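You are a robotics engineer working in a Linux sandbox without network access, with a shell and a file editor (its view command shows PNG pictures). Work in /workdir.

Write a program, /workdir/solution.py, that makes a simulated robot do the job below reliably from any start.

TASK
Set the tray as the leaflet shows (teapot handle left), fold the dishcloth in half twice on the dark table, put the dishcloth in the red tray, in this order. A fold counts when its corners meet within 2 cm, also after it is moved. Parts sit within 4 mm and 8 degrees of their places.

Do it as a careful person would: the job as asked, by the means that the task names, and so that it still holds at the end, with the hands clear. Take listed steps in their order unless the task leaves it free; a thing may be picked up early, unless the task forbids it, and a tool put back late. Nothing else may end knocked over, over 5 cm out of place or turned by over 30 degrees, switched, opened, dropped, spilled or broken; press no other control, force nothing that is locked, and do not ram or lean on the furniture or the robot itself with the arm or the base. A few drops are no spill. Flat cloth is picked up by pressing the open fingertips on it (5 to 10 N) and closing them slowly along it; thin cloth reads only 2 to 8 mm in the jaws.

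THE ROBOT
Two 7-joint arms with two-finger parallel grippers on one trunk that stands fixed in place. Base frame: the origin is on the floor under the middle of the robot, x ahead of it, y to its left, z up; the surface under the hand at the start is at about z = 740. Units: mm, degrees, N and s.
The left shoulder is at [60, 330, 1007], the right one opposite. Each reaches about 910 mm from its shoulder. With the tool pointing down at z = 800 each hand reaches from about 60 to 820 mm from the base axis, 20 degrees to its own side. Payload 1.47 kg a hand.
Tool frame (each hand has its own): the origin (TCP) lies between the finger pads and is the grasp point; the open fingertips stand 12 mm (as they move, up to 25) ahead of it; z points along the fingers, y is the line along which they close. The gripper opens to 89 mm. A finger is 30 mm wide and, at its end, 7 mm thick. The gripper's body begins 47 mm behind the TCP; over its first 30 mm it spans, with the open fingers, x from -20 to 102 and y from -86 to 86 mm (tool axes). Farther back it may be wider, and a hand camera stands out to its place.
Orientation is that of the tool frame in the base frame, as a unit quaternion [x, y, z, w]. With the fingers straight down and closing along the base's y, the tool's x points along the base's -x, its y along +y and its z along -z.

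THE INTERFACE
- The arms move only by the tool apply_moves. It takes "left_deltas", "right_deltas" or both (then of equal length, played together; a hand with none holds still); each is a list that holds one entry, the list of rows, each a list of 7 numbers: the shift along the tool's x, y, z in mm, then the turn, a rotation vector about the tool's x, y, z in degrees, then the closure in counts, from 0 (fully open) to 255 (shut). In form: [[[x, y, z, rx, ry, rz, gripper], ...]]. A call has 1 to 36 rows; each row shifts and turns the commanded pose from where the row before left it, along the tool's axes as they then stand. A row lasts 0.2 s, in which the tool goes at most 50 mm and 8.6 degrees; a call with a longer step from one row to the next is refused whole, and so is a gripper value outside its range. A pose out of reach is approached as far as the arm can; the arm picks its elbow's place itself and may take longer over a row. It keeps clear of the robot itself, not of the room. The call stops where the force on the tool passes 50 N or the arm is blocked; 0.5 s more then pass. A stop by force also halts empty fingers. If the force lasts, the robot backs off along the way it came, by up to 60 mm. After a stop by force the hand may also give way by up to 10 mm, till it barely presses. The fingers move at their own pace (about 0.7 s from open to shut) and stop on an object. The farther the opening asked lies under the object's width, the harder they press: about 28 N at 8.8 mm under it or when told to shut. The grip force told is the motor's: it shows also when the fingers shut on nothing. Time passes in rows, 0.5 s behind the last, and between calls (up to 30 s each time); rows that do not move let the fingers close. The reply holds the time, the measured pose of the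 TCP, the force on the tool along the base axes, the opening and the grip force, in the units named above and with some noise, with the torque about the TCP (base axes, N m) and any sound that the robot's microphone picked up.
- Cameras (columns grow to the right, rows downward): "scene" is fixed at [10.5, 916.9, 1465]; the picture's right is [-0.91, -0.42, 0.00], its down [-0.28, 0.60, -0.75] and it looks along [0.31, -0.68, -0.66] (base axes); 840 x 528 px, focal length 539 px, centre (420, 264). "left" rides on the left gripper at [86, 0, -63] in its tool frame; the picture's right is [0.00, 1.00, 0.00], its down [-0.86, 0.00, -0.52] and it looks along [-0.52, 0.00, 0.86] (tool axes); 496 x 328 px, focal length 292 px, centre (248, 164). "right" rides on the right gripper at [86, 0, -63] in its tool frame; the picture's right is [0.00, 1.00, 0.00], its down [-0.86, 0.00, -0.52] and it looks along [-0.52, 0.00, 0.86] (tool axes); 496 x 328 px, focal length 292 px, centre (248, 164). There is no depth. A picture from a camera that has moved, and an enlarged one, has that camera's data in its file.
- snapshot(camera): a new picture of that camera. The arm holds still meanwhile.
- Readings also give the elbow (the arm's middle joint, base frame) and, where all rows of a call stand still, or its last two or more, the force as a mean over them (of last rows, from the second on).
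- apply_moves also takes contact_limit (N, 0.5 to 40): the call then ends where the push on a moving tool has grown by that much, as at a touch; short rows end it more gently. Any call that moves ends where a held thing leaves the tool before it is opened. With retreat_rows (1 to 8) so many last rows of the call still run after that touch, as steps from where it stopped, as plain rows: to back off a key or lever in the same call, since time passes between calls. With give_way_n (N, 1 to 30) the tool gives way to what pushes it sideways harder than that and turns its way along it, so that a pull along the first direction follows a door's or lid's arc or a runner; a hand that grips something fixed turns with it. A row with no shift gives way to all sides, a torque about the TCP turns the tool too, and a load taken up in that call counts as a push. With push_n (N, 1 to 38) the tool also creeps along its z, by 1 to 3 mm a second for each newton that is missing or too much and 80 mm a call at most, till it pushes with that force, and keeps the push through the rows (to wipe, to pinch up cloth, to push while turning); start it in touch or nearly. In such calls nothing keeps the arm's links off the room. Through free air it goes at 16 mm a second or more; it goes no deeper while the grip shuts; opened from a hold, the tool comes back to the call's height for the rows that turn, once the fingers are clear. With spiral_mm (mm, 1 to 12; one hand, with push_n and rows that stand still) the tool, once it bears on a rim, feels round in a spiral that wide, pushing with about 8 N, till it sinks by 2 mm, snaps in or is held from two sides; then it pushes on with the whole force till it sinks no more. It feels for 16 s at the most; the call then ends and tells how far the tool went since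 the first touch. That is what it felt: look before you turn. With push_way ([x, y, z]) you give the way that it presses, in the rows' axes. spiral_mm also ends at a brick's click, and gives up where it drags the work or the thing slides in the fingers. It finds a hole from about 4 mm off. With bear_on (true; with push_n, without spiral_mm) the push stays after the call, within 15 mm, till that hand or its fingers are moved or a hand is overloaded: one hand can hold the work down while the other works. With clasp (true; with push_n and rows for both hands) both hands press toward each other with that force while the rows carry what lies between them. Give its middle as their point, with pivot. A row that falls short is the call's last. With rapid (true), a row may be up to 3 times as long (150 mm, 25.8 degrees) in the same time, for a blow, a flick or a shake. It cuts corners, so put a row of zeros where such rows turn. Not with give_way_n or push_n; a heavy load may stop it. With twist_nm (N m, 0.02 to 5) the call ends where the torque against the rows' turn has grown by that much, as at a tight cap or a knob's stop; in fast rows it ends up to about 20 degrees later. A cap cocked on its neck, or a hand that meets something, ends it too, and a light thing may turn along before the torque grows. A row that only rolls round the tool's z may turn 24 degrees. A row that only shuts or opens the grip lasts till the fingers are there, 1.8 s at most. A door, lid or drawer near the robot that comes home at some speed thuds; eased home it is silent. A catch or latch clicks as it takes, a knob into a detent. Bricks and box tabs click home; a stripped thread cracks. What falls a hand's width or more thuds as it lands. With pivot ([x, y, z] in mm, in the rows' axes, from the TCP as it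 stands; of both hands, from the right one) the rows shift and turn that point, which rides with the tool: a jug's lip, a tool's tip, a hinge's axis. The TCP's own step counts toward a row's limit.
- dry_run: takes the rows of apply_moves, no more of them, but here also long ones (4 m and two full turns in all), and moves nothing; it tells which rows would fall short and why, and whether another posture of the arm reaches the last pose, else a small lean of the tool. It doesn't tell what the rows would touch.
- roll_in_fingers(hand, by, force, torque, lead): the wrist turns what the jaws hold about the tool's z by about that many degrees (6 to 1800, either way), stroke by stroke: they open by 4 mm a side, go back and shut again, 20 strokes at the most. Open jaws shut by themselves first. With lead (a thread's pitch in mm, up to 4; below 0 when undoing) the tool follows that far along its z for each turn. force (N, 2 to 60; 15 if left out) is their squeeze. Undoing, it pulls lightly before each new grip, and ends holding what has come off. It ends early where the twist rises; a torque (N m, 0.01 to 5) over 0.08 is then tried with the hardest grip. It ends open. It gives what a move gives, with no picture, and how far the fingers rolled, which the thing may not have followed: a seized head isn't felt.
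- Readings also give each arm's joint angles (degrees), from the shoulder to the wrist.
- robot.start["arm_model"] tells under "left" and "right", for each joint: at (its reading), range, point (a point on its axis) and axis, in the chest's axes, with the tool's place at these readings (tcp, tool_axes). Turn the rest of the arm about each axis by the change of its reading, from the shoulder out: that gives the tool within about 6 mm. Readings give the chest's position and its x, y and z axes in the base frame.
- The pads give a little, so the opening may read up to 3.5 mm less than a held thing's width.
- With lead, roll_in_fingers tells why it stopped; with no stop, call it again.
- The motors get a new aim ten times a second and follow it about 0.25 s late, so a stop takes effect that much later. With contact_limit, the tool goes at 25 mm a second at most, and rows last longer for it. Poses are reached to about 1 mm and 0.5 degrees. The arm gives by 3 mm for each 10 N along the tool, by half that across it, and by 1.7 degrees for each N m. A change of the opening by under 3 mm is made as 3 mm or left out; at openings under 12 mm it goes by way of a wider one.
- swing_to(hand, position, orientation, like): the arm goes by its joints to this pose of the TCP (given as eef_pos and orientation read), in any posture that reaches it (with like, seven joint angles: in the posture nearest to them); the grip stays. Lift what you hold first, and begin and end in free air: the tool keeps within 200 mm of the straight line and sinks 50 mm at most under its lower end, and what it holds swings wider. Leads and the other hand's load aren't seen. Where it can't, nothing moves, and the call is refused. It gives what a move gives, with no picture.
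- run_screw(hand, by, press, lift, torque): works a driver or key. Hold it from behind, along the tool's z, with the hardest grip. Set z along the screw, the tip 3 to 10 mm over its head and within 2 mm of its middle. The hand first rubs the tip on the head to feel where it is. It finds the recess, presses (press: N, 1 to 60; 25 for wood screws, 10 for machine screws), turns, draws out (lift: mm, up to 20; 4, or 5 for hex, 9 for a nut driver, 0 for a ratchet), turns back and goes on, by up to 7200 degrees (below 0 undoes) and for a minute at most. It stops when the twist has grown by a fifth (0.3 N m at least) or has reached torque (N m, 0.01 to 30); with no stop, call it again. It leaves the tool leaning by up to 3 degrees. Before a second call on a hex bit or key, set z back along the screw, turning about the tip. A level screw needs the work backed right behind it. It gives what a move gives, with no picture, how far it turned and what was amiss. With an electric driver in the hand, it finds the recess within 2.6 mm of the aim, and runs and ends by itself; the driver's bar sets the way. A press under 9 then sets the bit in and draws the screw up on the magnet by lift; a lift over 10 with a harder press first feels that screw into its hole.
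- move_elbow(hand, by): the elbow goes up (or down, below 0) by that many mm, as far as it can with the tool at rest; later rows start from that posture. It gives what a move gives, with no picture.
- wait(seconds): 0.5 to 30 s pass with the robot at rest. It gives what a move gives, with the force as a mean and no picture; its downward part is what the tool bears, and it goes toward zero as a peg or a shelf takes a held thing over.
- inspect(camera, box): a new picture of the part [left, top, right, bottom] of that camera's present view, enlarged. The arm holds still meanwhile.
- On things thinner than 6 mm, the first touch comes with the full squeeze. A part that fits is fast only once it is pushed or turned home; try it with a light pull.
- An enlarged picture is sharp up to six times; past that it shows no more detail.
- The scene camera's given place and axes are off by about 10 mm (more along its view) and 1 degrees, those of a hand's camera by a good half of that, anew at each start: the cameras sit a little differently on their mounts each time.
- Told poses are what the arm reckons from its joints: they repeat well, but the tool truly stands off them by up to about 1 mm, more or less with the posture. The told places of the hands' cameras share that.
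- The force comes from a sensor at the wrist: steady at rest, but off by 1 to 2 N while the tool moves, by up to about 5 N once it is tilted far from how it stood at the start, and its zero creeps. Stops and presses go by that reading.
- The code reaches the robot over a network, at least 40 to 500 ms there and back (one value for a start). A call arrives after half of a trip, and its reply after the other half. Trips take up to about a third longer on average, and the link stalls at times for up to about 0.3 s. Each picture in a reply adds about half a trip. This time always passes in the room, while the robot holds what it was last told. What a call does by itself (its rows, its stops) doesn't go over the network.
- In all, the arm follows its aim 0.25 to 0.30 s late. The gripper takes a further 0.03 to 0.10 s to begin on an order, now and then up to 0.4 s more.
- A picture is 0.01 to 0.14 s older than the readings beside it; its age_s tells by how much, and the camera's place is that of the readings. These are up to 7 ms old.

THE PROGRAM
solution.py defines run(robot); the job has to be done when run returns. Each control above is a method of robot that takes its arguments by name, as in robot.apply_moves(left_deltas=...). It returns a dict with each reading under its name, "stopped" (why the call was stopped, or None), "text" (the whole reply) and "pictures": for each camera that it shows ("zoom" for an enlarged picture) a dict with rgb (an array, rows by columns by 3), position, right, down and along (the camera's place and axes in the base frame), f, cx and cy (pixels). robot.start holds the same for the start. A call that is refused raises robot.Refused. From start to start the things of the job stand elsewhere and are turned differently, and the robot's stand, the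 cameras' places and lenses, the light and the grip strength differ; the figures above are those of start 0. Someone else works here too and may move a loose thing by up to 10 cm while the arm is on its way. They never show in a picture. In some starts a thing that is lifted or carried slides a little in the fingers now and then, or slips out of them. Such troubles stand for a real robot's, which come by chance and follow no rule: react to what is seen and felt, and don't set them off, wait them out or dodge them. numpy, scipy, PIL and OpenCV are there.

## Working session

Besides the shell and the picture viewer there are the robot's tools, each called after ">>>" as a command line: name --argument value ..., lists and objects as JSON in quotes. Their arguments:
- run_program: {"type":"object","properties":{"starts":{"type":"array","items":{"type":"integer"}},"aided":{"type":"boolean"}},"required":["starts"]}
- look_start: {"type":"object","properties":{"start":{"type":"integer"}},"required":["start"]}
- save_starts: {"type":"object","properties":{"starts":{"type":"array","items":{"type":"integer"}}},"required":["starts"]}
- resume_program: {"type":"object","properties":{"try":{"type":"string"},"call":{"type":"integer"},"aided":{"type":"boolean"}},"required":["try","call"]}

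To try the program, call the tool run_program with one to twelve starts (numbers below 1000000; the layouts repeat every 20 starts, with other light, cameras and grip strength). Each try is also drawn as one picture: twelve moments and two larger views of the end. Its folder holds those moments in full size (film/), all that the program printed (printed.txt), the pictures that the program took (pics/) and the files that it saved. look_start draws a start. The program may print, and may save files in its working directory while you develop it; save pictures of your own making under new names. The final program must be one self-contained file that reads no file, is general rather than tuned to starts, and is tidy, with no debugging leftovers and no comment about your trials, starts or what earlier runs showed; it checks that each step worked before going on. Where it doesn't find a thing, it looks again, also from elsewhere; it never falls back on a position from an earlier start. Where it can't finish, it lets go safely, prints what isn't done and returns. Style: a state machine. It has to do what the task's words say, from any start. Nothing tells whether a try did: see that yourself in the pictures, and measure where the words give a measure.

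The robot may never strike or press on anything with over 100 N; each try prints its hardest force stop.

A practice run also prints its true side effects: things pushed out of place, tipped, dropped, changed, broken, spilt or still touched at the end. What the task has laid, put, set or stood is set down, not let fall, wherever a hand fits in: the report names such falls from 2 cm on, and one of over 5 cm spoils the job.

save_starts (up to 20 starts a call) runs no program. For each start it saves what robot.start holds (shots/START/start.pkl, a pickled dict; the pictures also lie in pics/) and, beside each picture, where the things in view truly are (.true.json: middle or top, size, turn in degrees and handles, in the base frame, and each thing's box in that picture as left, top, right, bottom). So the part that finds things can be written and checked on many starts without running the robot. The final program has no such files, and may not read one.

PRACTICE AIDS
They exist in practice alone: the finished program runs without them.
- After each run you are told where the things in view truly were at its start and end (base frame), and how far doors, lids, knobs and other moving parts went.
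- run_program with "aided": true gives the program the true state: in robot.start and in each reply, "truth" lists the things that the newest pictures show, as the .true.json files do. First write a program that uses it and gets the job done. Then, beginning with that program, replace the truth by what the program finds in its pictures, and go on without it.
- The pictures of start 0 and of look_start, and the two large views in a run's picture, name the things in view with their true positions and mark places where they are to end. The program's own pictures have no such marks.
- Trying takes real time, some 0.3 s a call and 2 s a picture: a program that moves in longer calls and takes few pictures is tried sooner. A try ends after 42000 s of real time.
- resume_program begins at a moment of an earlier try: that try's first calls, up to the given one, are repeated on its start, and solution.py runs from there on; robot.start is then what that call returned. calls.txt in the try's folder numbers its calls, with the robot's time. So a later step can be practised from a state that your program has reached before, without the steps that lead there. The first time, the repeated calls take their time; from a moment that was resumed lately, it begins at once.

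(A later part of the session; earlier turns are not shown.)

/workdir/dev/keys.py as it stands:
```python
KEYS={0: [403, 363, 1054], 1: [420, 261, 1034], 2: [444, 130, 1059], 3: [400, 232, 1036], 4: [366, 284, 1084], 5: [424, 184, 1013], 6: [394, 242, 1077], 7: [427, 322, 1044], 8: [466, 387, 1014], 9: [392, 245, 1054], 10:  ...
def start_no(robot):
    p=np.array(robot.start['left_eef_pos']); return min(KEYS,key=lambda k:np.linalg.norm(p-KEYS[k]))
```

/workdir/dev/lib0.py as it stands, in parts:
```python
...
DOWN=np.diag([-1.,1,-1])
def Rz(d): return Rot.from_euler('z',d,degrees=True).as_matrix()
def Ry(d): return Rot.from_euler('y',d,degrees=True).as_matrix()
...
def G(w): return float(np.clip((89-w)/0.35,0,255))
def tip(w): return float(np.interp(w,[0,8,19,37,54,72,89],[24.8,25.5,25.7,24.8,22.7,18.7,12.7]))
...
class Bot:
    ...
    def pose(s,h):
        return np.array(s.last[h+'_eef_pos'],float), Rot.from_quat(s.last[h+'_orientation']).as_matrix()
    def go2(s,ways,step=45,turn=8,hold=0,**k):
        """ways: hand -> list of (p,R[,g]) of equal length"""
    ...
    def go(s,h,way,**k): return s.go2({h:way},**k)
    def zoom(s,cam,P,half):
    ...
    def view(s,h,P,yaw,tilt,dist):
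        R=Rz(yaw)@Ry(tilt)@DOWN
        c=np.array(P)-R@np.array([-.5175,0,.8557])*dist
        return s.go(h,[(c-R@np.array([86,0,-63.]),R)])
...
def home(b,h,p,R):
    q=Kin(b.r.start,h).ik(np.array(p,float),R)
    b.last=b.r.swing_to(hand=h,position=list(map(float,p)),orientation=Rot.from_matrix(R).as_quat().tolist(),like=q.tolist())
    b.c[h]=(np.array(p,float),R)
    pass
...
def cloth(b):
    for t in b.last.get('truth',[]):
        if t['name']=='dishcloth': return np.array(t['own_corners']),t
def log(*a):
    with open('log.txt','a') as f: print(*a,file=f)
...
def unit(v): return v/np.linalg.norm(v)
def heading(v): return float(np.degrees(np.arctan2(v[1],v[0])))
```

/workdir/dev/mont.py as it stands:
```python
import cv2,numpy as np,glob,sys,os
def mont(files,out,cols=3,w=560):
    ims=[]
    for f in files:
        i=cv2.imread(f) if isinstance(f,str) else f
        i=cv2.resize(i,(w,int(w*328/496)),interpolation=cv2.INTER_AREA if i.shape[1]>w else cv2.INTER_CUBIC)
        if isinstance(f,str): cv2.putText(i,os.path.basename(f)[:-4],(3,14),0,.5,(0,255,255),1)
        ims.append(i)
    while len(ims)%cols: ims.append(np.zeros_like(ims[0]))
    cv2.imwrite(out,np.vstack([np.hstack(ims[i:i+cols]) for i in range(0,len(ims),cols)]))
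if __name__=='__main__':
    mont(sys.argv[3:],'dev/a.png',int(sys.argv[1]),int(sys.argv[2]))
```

>>> run_program --starts '[2,18,10,9,7]' --aided true

```text
start 2: the program ran to its end; ended at 116 s after 54 calls; force stops 0; side effects: none; picture: runs/016_start2/film.png
truly, at the start (base frame, mm): clay teapot middle [375.0, 211.0, 772.0], turned -2.0 degrees; tea strainer middle [344.0, 62.0, 758.0], turned 84.0 degrees; teapot lid middle [353.0, -33.0, 756.0], turned 116.0 degrees; green tea caddy middle [441.0, 55.0, 775.0], turned 96.0 degrees; caddy lid middle [507.0, -53.0, 750.0], turned 87.0 degrees; tasting cup middle [590.0, 319.0, 765.0], turned 132.0 degrees; tasting cup middle [591.0, 431.0, 765.0], turned -9.0 degrees; tasting cup middle [502.0, 366.0, 765.0], turned 27.0 degrees; tasting cup middle [339.0, 374.0, 765.0], turned -117.0 degrees; dishcloth middle [491.0, -249.0, 741.0], its own corners [[317.0, -104.0, 741.0], [314.0, -377.0, 741.0], [657.0, -386.0, 741.0], [660.0, -113.0, 742.0]], 100% lying open; dark table top [630.0, -100.0, 740.0], turned -90.0 degrees; towel basket top [500.0, -500.0, 745.0], turned -90.0 degrees; bamboo tea tray middle [585.0, 125.0, 748.0], turned -90.0 degrees; red tray middle [500.0, -500.0, 755.0], turned -90.0 degrees; tea tray leaflet middle [826.0, 163.0, 873.0], turned -94.0 degrees
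truly, at the end (base frame, mm): clay teapot middle [375.0, 211.0, 772.0], turned -2.0 degrees; tea strainer middle [344.0, 62.0, 758.0], turned 84.0 degrees; teapot lid middle [353.0, -33.0, 756.0], turned 116.0 degrees; green tea caddy middle [441.0, 55.0, 775.0], turned 96.0 degrees; caddy lid middle [507.0, -53.0, 750.0], turned 87.0 degrees; tasting cup middle [590.0, 319.0, 765.0], turned 132.0 degrees; tasting cup middle [591.0, 431.0, 765.0], turned -9.0 degrees; tasting cup middle [502.0, 366.0, 765.0], turned 27.0 degrees; tasting cup middle [339.0, 374.0, 765.0], turned -117.0 degrees; dishcloth middle [514.0, -475.0, 757.0], its own corners [[426.0, -393.0, 781.0], [414.0, -413.0, 754.0], [567.0, -406.0, 774.0], [600.0, -406.0, 766.0]], 26% lying open; dark table top [630.0, -100.0, 740.0], turned -90.0 degrees; towel basket top [500.0, -500.0, 745.0], turned -90.0 degrees; red tray middle [500.0, -500.0, 755.0], turned -90.0 degrees

start 18: the program ran to its end; ended at 106 s after 54 calls; force stops 0; side effects: none; picture: runs/016_start18/film.png
truly, at the start (base frame, mm): clay teapot middle [393.0, 223.0, 772.0], turned -93.0 degrees; tea strainer middle [355.0, 73.0, 758.0], turned 76.0 degrees; teapot lid middle [366.0, -45.0, 756.0], turned 94.0 degrees; green tea caddy middle [455.0, 119.0, 775.0], turned 0.0 degrees; caddy lid middle [442.0, -32.0, 750.0], turned 90.0 degrees; tasting cup middle [500.0, 327.0, 765.0], turned 2.0 degrees; tasting cup middle [337.0, 438.0, 765.0], turned -24.0 degrees; tasting cup middle [567.0, 440.0, 765.0], turned 68.0 degrees; tasting cup middle [484.0, 415.0, 765.0], turned -104.0 degrees; dishcloth middle [469.0, -234.0, 741.0], its own corners [[301.0, -83.0, 741.0], [287.0, -356.0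, 741.0], [630.0, -379.0, 741.0], [643.0, -105.0, 742.0]], 100% lying open; dark table top [630.0, -100.0, 740.0], turned -90.0 degrees; towel basket top [500.0, -500.0, 745.0], turned -90.0 degrees; bamboo tea tray middle [585.0, 125.0, 748.0], turned -90.0 degrees; tea tray leaflet middle [824.0, 104.0, 873.0], turned -81.0 degrees; red tray middle [500.0, -500.0, 755.0], turned -90.0 degrees
truly, at the end (base frame, mm): clay teapot middle [393.0, 223.0, 772.0], turned -93.0 degrees; tea strainer middle [355.0, 73.0, 758.0], turned 76.0 degrees; teapot lid middle [366.0, -45.0, 756.0], turned 94.0 degrees; green tea caddy middle [455.0, 119.0, 775.0], turned 0.0 degrees; caddy lid middle [442.0, -32.0, 750.0], turned 90.0 degrees; tasting cup middle [500.0, 327.0, 765.0], turned 2.0 degrees; tasting cup middle [567.0, 440.0, 765.0], turned 68.0 degrees; tasting cup middle [484.0, 415.0, 765.0], turned -104.0 degrees; dishcloth middle [526.0, -490.0, 758.0], its own corners [[502.0, -405.0, 781.0], [477.0, -406.0, 757.0], [610.0, -413.0, 750.0], [608.0, -411.0, 754.0]], 27% lying open; towel basket top [500.0, -500.0, 745.0], turned -90.0 degrees; red tray middle [500.0, -500.0, 755.0], turned -90.0 degrees; red end cap middle [500.0, 685.0, 753.0], turned 90.0 degrees

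start 10: the program ran to its end; ended at 108 s after 54 calls; force stops 0; side effects: none; picture: runs/016_start10/film.png
truly, at the start (base frame, mm): clay teapot middle [274.0, 381.0, 772.0], turned -10.0 degrees; tea strainer middle [231.0, 251.0, 758.0], turned 99.0 degrees; teapot lid middle [244.0, 170.0, 756.0], turned 87.0 degrees; green tea caddy middle [549.0, 506.0, 775.0], turned -78.0 degrees; caddy lid middle [341.0, 224.0, 750.0], turned 95.0 degrees; tasting cup middle [314.0, 514.0, 765.0], turned -79.0 degrees; tasting cup middle [650.0, 605.0, 765.0], turned -61.0 degrees; tasting cup middle [459.0, 543.0, 765.0], turned 46.0 degrees; tasting cup middle [344.0, 623.0, 765.0], turned 60.0 degrees; dishcloth middle [428.0, -33.0, 741.0], its own corners [[243.0, 98.0, 741.0], [261.0, -175.0, 741.0], [604.0, -158.0, 741.0], [586.0, 115.0, 742.0]], 100% lying open; dark table top [530.0, 100.0, 740.0], turned -90.0 degrees; towel basket top [400.0, -300.0, 745.0], turned -90.0 degrees; bamboo tea tray middle [485.0, 325.0, 748.0], turned -90.0 degrees; tea tray leaflet middle [721.0, 326.0, 873.0], turned -96.0 degrees; red tray middle [400.0, -300.0, 755.0], turned -90.0 degrees
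truly, at the end (base frame, mm): clay teapot middle [274.0, 381.0, 772.0], turned -10.0 degrees; tea strainer middle [231.0, 251.0, 758.0], turned 99.0 degrees; teapot lid middle [244.0, 170.0, 756.0], turned 87.0 degrees; green tea caddy middle [549.0, 506.0, 775.0], turned -78.0 degrees; caddy lid middle [341.0, 224.0, 750.0], turned 95.0 degrees; tasting cup middle [314.0, 514.0, 765.0], turned -79.0 degrees; tasting cup middle [650.0, 605.0, 765.0], turned -61.0 degrees; tasting cup middle [459.0, 543.0, 765.0], turned 46.0 degrees; tasting cup middle [344.0, 623.0, 765.0], turned 60.0 degrees; dishcloth middle [410.0, -287.0, 757.0], its own corners [[434.0, -188.0, 795.0], [315.0, -237.0, 746.0], [511.0, -218.0, 747.0], [491.0, -214.0, 753.0]], 33% lying open; dark table top [530.0, 100.0, 740.0], turned -90.0 degrees; towel basket top [400.0, -300.0, 745.0], turned -90.0 degrees; red tray middle [400.0, -300.0, 755.0], turned -90.0 degrees; bamboo tea tray middle [485.0, 325.0, 748.0], turned -90.0 degrees

start 9: the program ran to its end; ended at 109 s after 54 calls; force stops 0; side effects: none; picture: runs/016_start9/film.png
truly, at the start (base frame, mm): clay teapot middle [340.0, 283.0, 772.0], turned -3.0 degrees; tea strainer middle [321.0, 150.0, 758.0], turned 110.0 degrees; teapot lid middle [314.0, 62.0, 756.0], turned 93.0 degrees; green tea caddy middle [405.0, 152.0, 775.0], turned 87.0 degrees; caddy lid middle [400.0, 66.0, 750.0], turned 94.0 degrees; tasting cup middle [390.0, 400.0, 765.0], turned 94.0 degrees; tasting cup middle [598.0, 442.0, 765.0], turned -101.0 degrees; tasting cup middle [514.0, 423.0, 765.0], turned -13.0 degrees; tasting cup middle [469.0, 545.0, 765.0], turned -31.0 degrees; dishcloth middle [436.0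, -135.0, 741.0], its own corners [[254.0, 0.0, 741.0], [266.0, -273.0, 741.0], [609.0, -264.0, 741.0], [597.0, 9.0, 742.0]], 100% lying open; dark table top [580.0, 0.0, 740.0], turned -90.0 degrees; towel basket top [450.0, -400.0, 745.0], turned -90.0 degrees; bamboo tea tray middle [535.0, 225.0, 748.0], turned -90.0 degrees
truly, at the end (base frame, mm): clay teapot middle [340.0, 283.0, 772.0], turned -3.0 degrees; tea strainer middle [321.0, 150.0, 758.0], turned 110.0 degrees; teapot lid middle [314.0, 62.0, 756.0], turned 93.0 degrees; green tea caddy middle [405.0, 152.0, 775.0], turned 87.0 degrees; caddy lid middle [400.0, 66.0, 750.0], turned 94.0 degrees; tasting cup middle [390.0, 400.0, 765.0], turned 94.0 degrees; tasting cup middle [598.0, 442.0, 765.0], turned -101.0 degrees; tasting cup middle [514.0, 423.0, 765.0], turned -13.0 degrees; tasting cup middle [469.0, 545.0, 765.0], turned -31.0 degrees; dishcloth middle [371.0, -111.0, 751.0], its own corners [[394.0, -22.0, 741.0], [325.0, -135.0, 741.0], [480.0, -63.0, 741.0], [481.0, -57.0, 744.0]], 34% lying open; dark table top [580.0, 0.0, 740.0], turned -90.0 degrees; towel basket top [450.0, -400.0, 745.0], turned -90.0 degrees; red tray middle [450.0, -400.0, 755.0], turned -90.0 degrees; bamboo tea tray middle [535.0, 225.0, 748.0], turned -90.0 degrees

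start 7: the program ran to its end; ended at 109 s after 54 calls; force stops 0; side effects: none; picture: runs/016_start7/film.png
truly, at the start (base frame, mm): clay teapot middle [389.0, 343.0, 772.0], turned -6.0 degrees; tea strainer middle [338.0, 209.0, 758.0], turned 98.0 degrees; teapot lid middle [331.0, 126.0, 756.0], turned 94.0 degrees; green tea caddy middle [435.0, 198.0, 775.0], turned 83.0 degrees; caddy lid middle [452.0, 122.0, 750.0], turned 83.0 degrees; tasting cup middle [645.0, 488.0, 765.0], turned 62.0 degrees; tasting cup middle [624.0, 588.0, 765.0], turned 146.0 degrees; tasting cup middle [429.0, 483.0, 765.0], turned -67.0 degrees; tasting cup middle [451.0, 575.0, 765.0], turned -150.0 degrees; dishcloth middle [532.0, -87.0, 741.0], its own corners [[365.0, 66.0, 741.0], [349.0, -206.0, 741.0], [691.0, -233.0, 741.0], [707.0, 41.0, 742.0]], 100% lying open; dark table top [630.0, 50.0, 740.0], turned -90.0 degrees; towel basket top [500.0, -350.0, 745.0], turned -90.0 degrees; bamboo tea tray middle [585.0, 275.0, 748.0], turned -90.0 degrees; red tray middle [500.0, -350.0, 755.0], turned -90.0 degrees
truly, at the end (base frame, mm): clay teapot middle [389.0, 343.0, 772.0], turned -6.0 degrees; tea strainer middle [338.0, 209.0, 758.0], turned 98.0 degrees; teapot lid middle [331.0, 126.0, 756.0], turned 94.0 degrees; green tea caddy middle [435.0, 198.0, 775.0], turned 83.0 degrees; caddy lid middle [452.0, 122.0, 750.0], turned 83.0 degrees; tasting cup middle [645.0, 488.0, 765.0], turned 62.0 degrees; tasting cup middle [624.0, 588.0, 765.0], turned 146.0 degrees; tasting cup middle [429.0, 483.0, 765.0], turned -67.0 degrees; tasting cup middle [451.0, 575.0, 765.0], turned -150.0 degrees; dishcloth middle [503.0, -367.0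, 754.0], its own corners [[563.0, -290.0, 751.0], [568.0, -291.0, 747.0], [598.0, -301.0, 746.0], [553.0, -307.0, 754.0]], 28% lying open; dark table top [630.0, 50.0, 740.0], turned -90.0 degrees; towel basket top [500.0, -350.0, 745.0], turned -90.0 degrees; red tray middle [500.0, -350.0, 755.0], turned -90.0 degrees; bamboo tea tray middle [585.0, 275.0, 748.0], turned -90.0 degrees
```

```bash
cd /workdir; for s in 2 18 10 9 7; do cut -c1-150 runs/016_start$s/log.txt | grep -v -E "^flat|laid"; done; python3 dev/mont.py 6 320 $(for s in 2 18 10 9 7; do ls runs/016_start$s/pics/*.png | grep -v 000_ | grep -E "right.png" | sed -n '4p;5p;6p;7p;8p;9p'; done)
```

```text
START 2 T1
 pinch W 46 z [741.4, 741.1] w [3.1, 2.3] [2.3, 2.3] [[48, 41, -1, 87, 1, 52, -45], [-15, 9, 10, 138, -3, 33, 90]]
lifted [484, -243, 741] e1 [[-287, 3], [-283, 4]] e2 [[0, -274], [4, -273]] open 0.87 top 788.0
 asym [-5, 3]
fold1 [480, -227, 742] e1 [[-6, 5], [-6, 7]] e2 [[7, -274], [7, -272]] open 0.54 top 757.0
 pinch W 46 z [742.9, 742.6] w [2.1, 2.3] [2.1, 2.3] [[62, 39, 5, 92, -12, 48, -105], [17, 10, -3, 135, 3, 41, 10]]
lifted [471, -224, 741] e1 [[-8, 1], [-11, 9]] e2 [[0, -230], [-3, -222]] open 0.43 top 787.0
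 asym N,F [12, 1]
fold2 [402, -179, 741] e1 [[-169, -113], [-148, 49]] e2 [[-36, -170], [-15, -8]] open 0.36 top 780.0
 pinch W 46 z [747.1] w [3.1] [2.1] [[12, -21, -1, 170, -1, 31, 12]]
lifted [389, -191, 741] e1 [[-157, -102], [-171, 58]] e2 [[-1, -165], [-15, -5]] open 0.32 top 801.0
tray [501, -404, 768] e1 [[-153, -7], [-174, 13]] e2 [[-12, -20], [-33, 0]] open 0.26 top 781.0
START 18 T2
 pinch W 46 z [741.3, 741.3] w [4.1, 2.2] [2.2, 2.2] [[40, 38, 9, 94, -7, 49, -42], [-13, 5, 11, 144, -2, 31, 93]]
lifted [462, -228, 741] e1 [[-289, 16], [-283, 16]] e2 [[-13, -273], [-7, -273]] open 0.88 top 787.0
 asym [-5, 0]
fold1 [468, -227, 742] e1 [[-4, 4], [-4, 6]] e2 [[5, -274], [5, -272]] open 0.53 top 757.0
 pinch W 46 z [742.5, 742.9] w [7.8, 2.2] [1.9, 2.2] [[55, 39, 14, 93, -20, 48, -100], [18, 8, -4, 138, 3, 40, 11]]
lifted [467, -225, 741] e1 [[-8, -5], [0, 9]] e2 [[-4, -234], [4, -220]] open 0.43 top 793.0
 asym N,F [8, 4]
fold2 [423, -169, 741] e1 [[-88, -65], [-94, 32]] e2 [[-16, -107], [-22, -10]] open 0.32 top 783.0
 pinch W 46 z [744.7] w [3.7] [3.3] [[13, -16, -4, 167, -2, 30, 11]]
lifted [419, -184, 741] e1 [[-85, -46], [-112, 59]] e2 [[1, -110], [-26, -5]] open 0.29 top 799.0
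tray [549, -408, 760] e1 [[-133, 7], [-106, 6]] e2 [[-25, -1], [2, -2]] open 0.27 top 787.0
START 10 T1
 pinch W 46 z [740.9, 741.7] w [2.2, 2.2] [2.2, 2.2] [[24, 10, 10, 137, -3, 33, -50], [15, 7, 12, 140, -3, 32, 116]]
lifted [419, -29, 741] e1 [[-288, -19], [-283, -19]] e2 [[20, -273], [25, -273]] open 0.89 top 787.0
 asym [-7, 0]
fold1 [469, -29, 742] e1 [[-5, 2], [-2, 4]] e2 [[1, -274], [4, -272]] open 0.54 top 758.0
 pinch W 46 z [742.4, 743.7] w [5.2, 2.2] [1.9, 2.2] [[50, 10, 6, 137, -12, 30, -114], [26, 22, 10, 118, 0, 45, 36]]
lifted [465, -26, 742] e1 [[-9, -8], [1, 15]] e2 [[2, -248], [12, -225]] open 0.46 top 790.0
 asym N,F [11, 4]
fold2 [424, 17, 741] e1 [[-148, -126], [-33, 40]] e2 [[-115, -176], [0, -10]] open 0.33 top 775.0
 pinch W 46 z [745.2] w [8.5] [3.3] [[29, 1, 13, 149, 0, 30, 41]]
lifted [415, 2, 742] e1 [[-133, -141], [-32, 29]] e2 [[-90, -180], [11, -10]] open 0.28 top 797.0
tray [437, -214, 760] e1 [[-196, -19], [-57, 26]] e2 [[-119, -49], [20, -4]] open 0.33 top 795.0
START 9 T4
 pinch W 46 z [741.3, 740.9] w [4.7, 2.5] [2.5, 2.5] [[35, 21, 9, 121, -5, 38, -42], [1, 3, 11, 146, -1, 31, 102]]
lifted [429, -130, 741] e1 [[-289, -11], [-282, -10]] e2 [[11, -274], [18, -273]] open 0.88 top 787.0
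 asym [-3, 0]
fold1 [469, -128, 742] e1 [[-4, 4], [-4, 6]] e2 [[4, -274], [4, -272]] open 0.54 top 758.0
 pinch W 46 z [742.7, 742.6] w [5.3, 2.5] [1.9, 2.5] [[54, 23, 9, 118, -15, 37, -106], [24, 14, 2, 130, 4, 42, 22]]
lifted [466, -126, 741] e1 [[-7, -3], [-11, 12]] e2 [[5, -237], [1, -222]] open 0.44 top 792.0
 asym N,F [9, 0]
fold2 [420, -69, 741] e1 [[-155, -72], [-87, 35]] e2 [[-69, -113], [-1, -6]] open 0.34 top 787.0
 pinch W 46 z [742.3] w [0.0] [0.0] [[30, -20, 8, 169, 6, 30, 33]]
lifted [420, -69, 741] e1 [[-155, -72], [-87, 35]] e2 [[-69, -113], [-1, -6]] open 0.34 top 787.0
tray [420, -69, 741] e1 [[-155, -72], [-87, 35]] e2 [[-69, -113], [-1, -6]] open 0.34 top 787.0
START 7 T1w
 pinch W 46 z [741.1, 741.0] w [2.4, 3.3] [2.4, 3.3] [[25, 30, 8, 107, -5, 44, -59], [8, 17, 8, 126, -3, 36, 113]]
lifted [525, -81, 741] e1 [[-289, 15], [-283, 16]] e2 [[-14, -274], [-8, -273]] open 0.87 top 788.0
 asym [-8, 2]
fold1 [529, -77, 742] e1 [[-5, 2], [0, 3]] e2 [[3, -274], [8, -273]] open 0.53 top 758.0
 pinch W 46 z [742.8, 742.5] w [2.9, 4.4] [2.4, 3.3] [[47, 22, 7, 121, -13, 35, -115], [22, 26, 7, 112, -1, 48, 28]]
lifted [523, -77, 741] e1 [[-7, -2], [6, 4]] e2 [[-1, -229], [12, -223]] open 0.43 top 794.0
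 asym N,F [2, 0]
fold2 [544, -27, 742] e1 [[2, 2], [0, 17]] e2 [[5, -38], [3, -23]] open 0.27 top 776.0
 pinch W 60 z [745.9] w [11.2] [10.3] [[20, 13, 7, 133, -3, 35, 30]]
lifted [531, -41, 752] e1 [[-1, 11], [7, 15]] e2 [[11, -11], [19, -7]] open 0.2 top 811.0
tray [570, -297, 749] e1 [[-30, 10], [10, 17]] e2 [[5, -1], [45, 6]] open 0.28 top 789.0
```

View /workdir/dev/a.png

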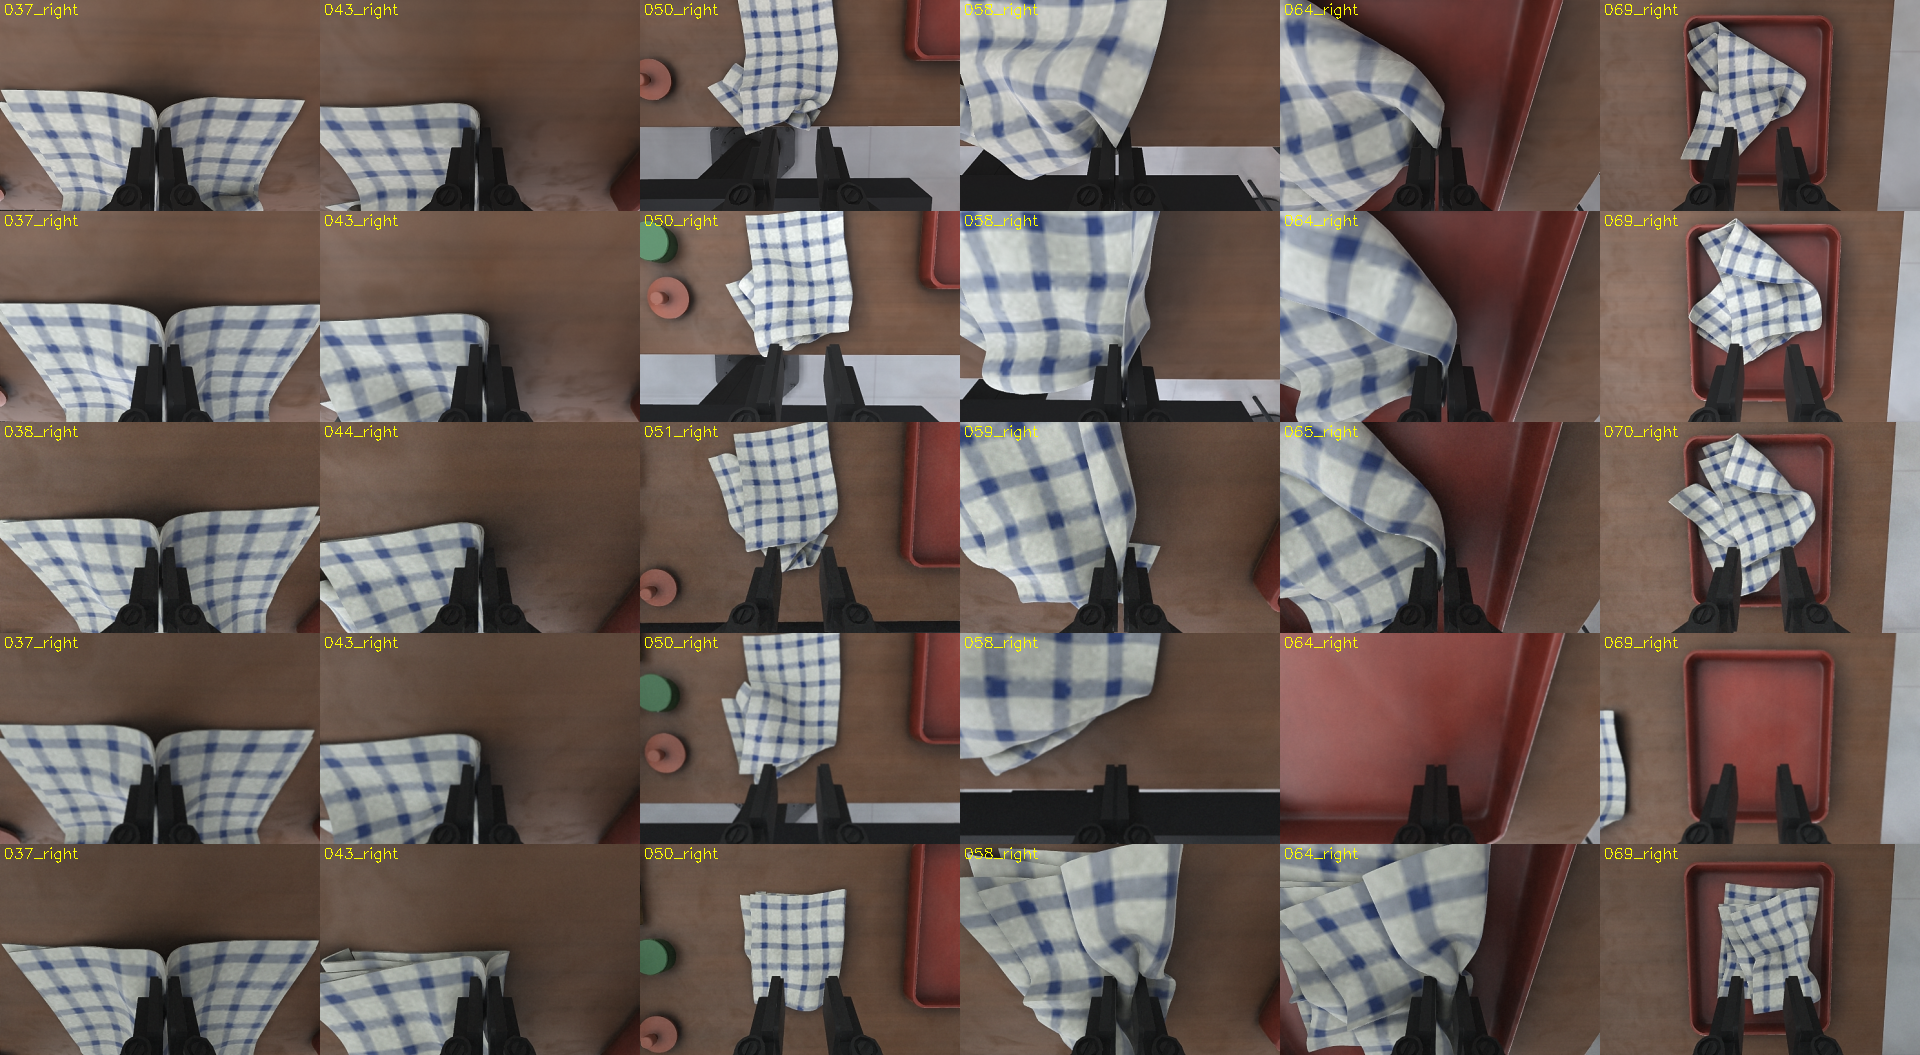

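```bash
cd /workdir; cat > dev/cl.py <<'E'
def at(p,z): return np.r_[p[:2],z]
def now(b):
    b.last=b.r.wait(seconds=.5); c=cloth(b); return c[0] if c else None
def widths(b,P): return [b.last[h+'_gripper_width'] for h in P]
def joints(b,P): return [np.round(b.last[h+'_joint angles']).astype(int).tolist() for h in P]
def tcp(p,R,z,w):
    """TCP that puts the lowest point of the fingertips at height z, their middle over p"""
    return at(p,z+15*abs(R[2,0]))-R[:,2]*tip(w)
def pinch(b,P,R,W,F=7,thick=1,rate=6,lift=35,twice=0):
    if not isinstance(W,dict): W={h:W for h in P}
    b.go2({h:[(tcp(P[h],R[h],825,W[h]),R[h],G(W[h])),(tcp(P[h],R[h],780,W[h]),R[h])] for h in P},hold=2)
    for k in range(1+twice):
        if k:
            b.go2({h:[(tcp(P[h],R[h],752,0),R[h])] for h in P},step=8,hold=1)
            b.go2({h:[(None,None,G(W[h]),1)] for h in P},hold=2)
        b.go2({h:[(tcp(P[h],R[h],743+thick,W[h]),R[h])] for h in P},step=8,hold=1)
        r=b.go2({h:[(None,None,None,3)] for h in P},push_n=F,bear_on=True)
        n=int((max(W.values())-14)/rate)+1
        r2=b.go2({h:[(b.c[h][0]-R[h][:,2]*(tip(w)-tip(W[h])),None,G(w),1) for w in np.linspace(W[h],14,n)[1:]]+[(None,None,255,1),(None,None,255,2)] for h in P},push_n=F)
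        w0=widths(b,P)
    b.go2({h:[(tcp(P[h],R[h],740+lift,0),R[h])] for h in P},step=15,hold=1)
    for h in P: b.c[h]=(b.pose(h)[0],b.c[h][1])
    log(' pinch z',[round(float(r[h+'_eef_pos'][2]-tip(W[h])),1) for h in P],'w',w0,widths(b,P))
    return min(widths(b,P))>.8
def lay(b,P,E,R,d,L,zend=10,floor=740,over=1.15):
    """from hanging to lying: the tips end at E, moving along d"""
    S=L*over+25; T=lambda h,s,z:(tcp(E[h]-d*s,R[h],z,0),R[h])
    b.go2({h:[(at(b.c[h][0],765+L+15+(floor>740)*25),None),T(h,S,740+L+15+(floor>740)*25)] for h in P},step=25,hold=4)
    w=widths(b,P)
    b.zoom('scene',at(np.mean(list(E.values()),0)-d*S,830),190); b.r.snapshot(camera='right')
    b.go2({h:[T(h,S,floor+L+15),T(h,S-40,floor+L-15),T(h,0,floor+zend)] for h in P},step=18,hold=1)
    b.r.snapshot(camera='right'); log(' laid w',w,widths(b,P))
def release(b,P,d,push=25):
    b.go2({h:[(None,None,G(25),1),(None,None,None,2),(b.c[h][0]+d*push+Z*12,None),(b.c[h][0]+d*(push+5)+Z*80,None)] for h in P},step=15)
E
cat > dev/e9.py <<'E'
def run(robot):
    b=Bot(robot); sn=start_no(robot); W=46
    W2,twice,W3,off3={2:(60,0,56,0),18:(46,0,56,20),10:(46,1,56,0),9:(72,0,56,20),7:(46,0,66,0),8:(60,0,66,20),11:(46,1,56,20),16:(72,0,56,0)}[sn]
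    C,t=cloth(b); T={t['name']:t for t in robot.start['truth']}
    tray=np.array(T['bamboo tea tray']['centre']); red=tray+[-85,-625,0]
    home(b,'right',[420,C[:,1].min()-50,1000],Rz(120)@DOWN)
    home(b,'left',[420,C[:,1].max()+150,1000],Rz(150)@DOWN)
    ix=C[:,0].argsort(); n=ix[:2][C[ix[:2],1].argsort()]; f=ix[2:][C[ix[2:],1].argsort()]; o=np.r_[n,f]
    X=np.array([1.,0,0]); Y=np.array([0,1.,0])
    def state(tag):
        c=now(b)[o]; log(tag,'e1',(c[:2]-c[2:]).astype(int)[:,:2].tolist(),'e2',(c[[0,2]]-c[[1,3]]).astype(int)[:,:2].tolist(),'open',cloth(b)[1]['lies_open'],'top',cloth(b)[1]['top_z']); return c
    log('START',sn,W2,twice,W3,off3)
    NR,NL,FR,FL=C[o]
    ex=unit((FL-NL+FR-NR)*[1,1,0]); ey=np.cross(Z,ex); a=heading(ex)
    P={'left':(NL+FL)/2-ey*22,'right':(NR+FR)/2+ey*22}; R={h:Rz(90+a)@DOWN for h in P}
    pinch(b,P,R,W)
    xf=max(320,max(NR[0],NL[0])+15); yc=(tray[1]-135+red[1]+100)/2-25; half=np.linalg.norm(P['left']-P['right'])/2
    lay(b,P,{'left':np.array([xf,yc+half,0]),'right':np.array([xf,yc-half,0])},{h:Rz(90)@DOWN for h in P},-X,171.5-W/2)
    release(b,P,-X)
    NR,NL,FR,FL=c=state('fold1')
    ey=unit((NL+FL-NR-FR)*[1,1,0]); ex=np.cross(ey,Z); a=heading(ex); M=c.mean(0)-ex*85
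    b.go('left',[([350,yc+280,950],Rz(30)@DOWN)])
    b.view('right',M,180,25,330); robot.snapshot(camera='right')
    R0={'right':Rz(180)@DOWN,'left':Ry(-12)@DOWN}; P={'left':M-ex*60,'right':M+ex*64}; R={h:Rz(a)@R0[h] for h in P}
    b.go('right',[(at(P['right'],870),R['right'])]); b.go('left',[(at(P['left']+Y*150,870),R['left'])])
    pinch(b,P,R,{'left':W2,'right':W2},thick=4,twice=twice); robot.snapshot(camera='left'); robot.snapshot(camera='right')
    c=state('lifted'); log(' asym N,F',[round(float((c[i]+c[i+1]-2*b.pose('right')[0])@ey)) for i in (0,2)])
    lay(b,P,{'left':np.array([xf+10,yc-45,0]),'right':np.array([xf+134,yc-45,0])},R0,-Y,137-W2/2*(1+twice),zend=12)
    release(b,P,-Y)
    c=state('fold2'); M=c.mean(0)-X*85-Y*66
    b.go('left',[([350,yc+200,950],None),([300,400,1000],Rz(90)@DOWN)])
    b.view('right',M,180,25,280); robot.snapshot(camera='right')
    P={'right':M-Y*66+Y*(W3/2-14)+X*off3}; R={'right':Rz(180)@DOWN}
    pinch(b,P,R,W3,thick=7); robot.snapshot(camera='right'); state('lifted')
    lay(b,P,{'right':red-Y*50+X*off3},R,-Y,112,zend=14,floor=745)
    release(b,P,-Y,15); state('tray')
    b.view('right',at(red,745),180,25,280); robot.snapshot(camera='right')
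E
cat dev/lib0.py dev/keys.py dev/cl.py dev/e9.py > solution.py
```

```text
(no output)
```

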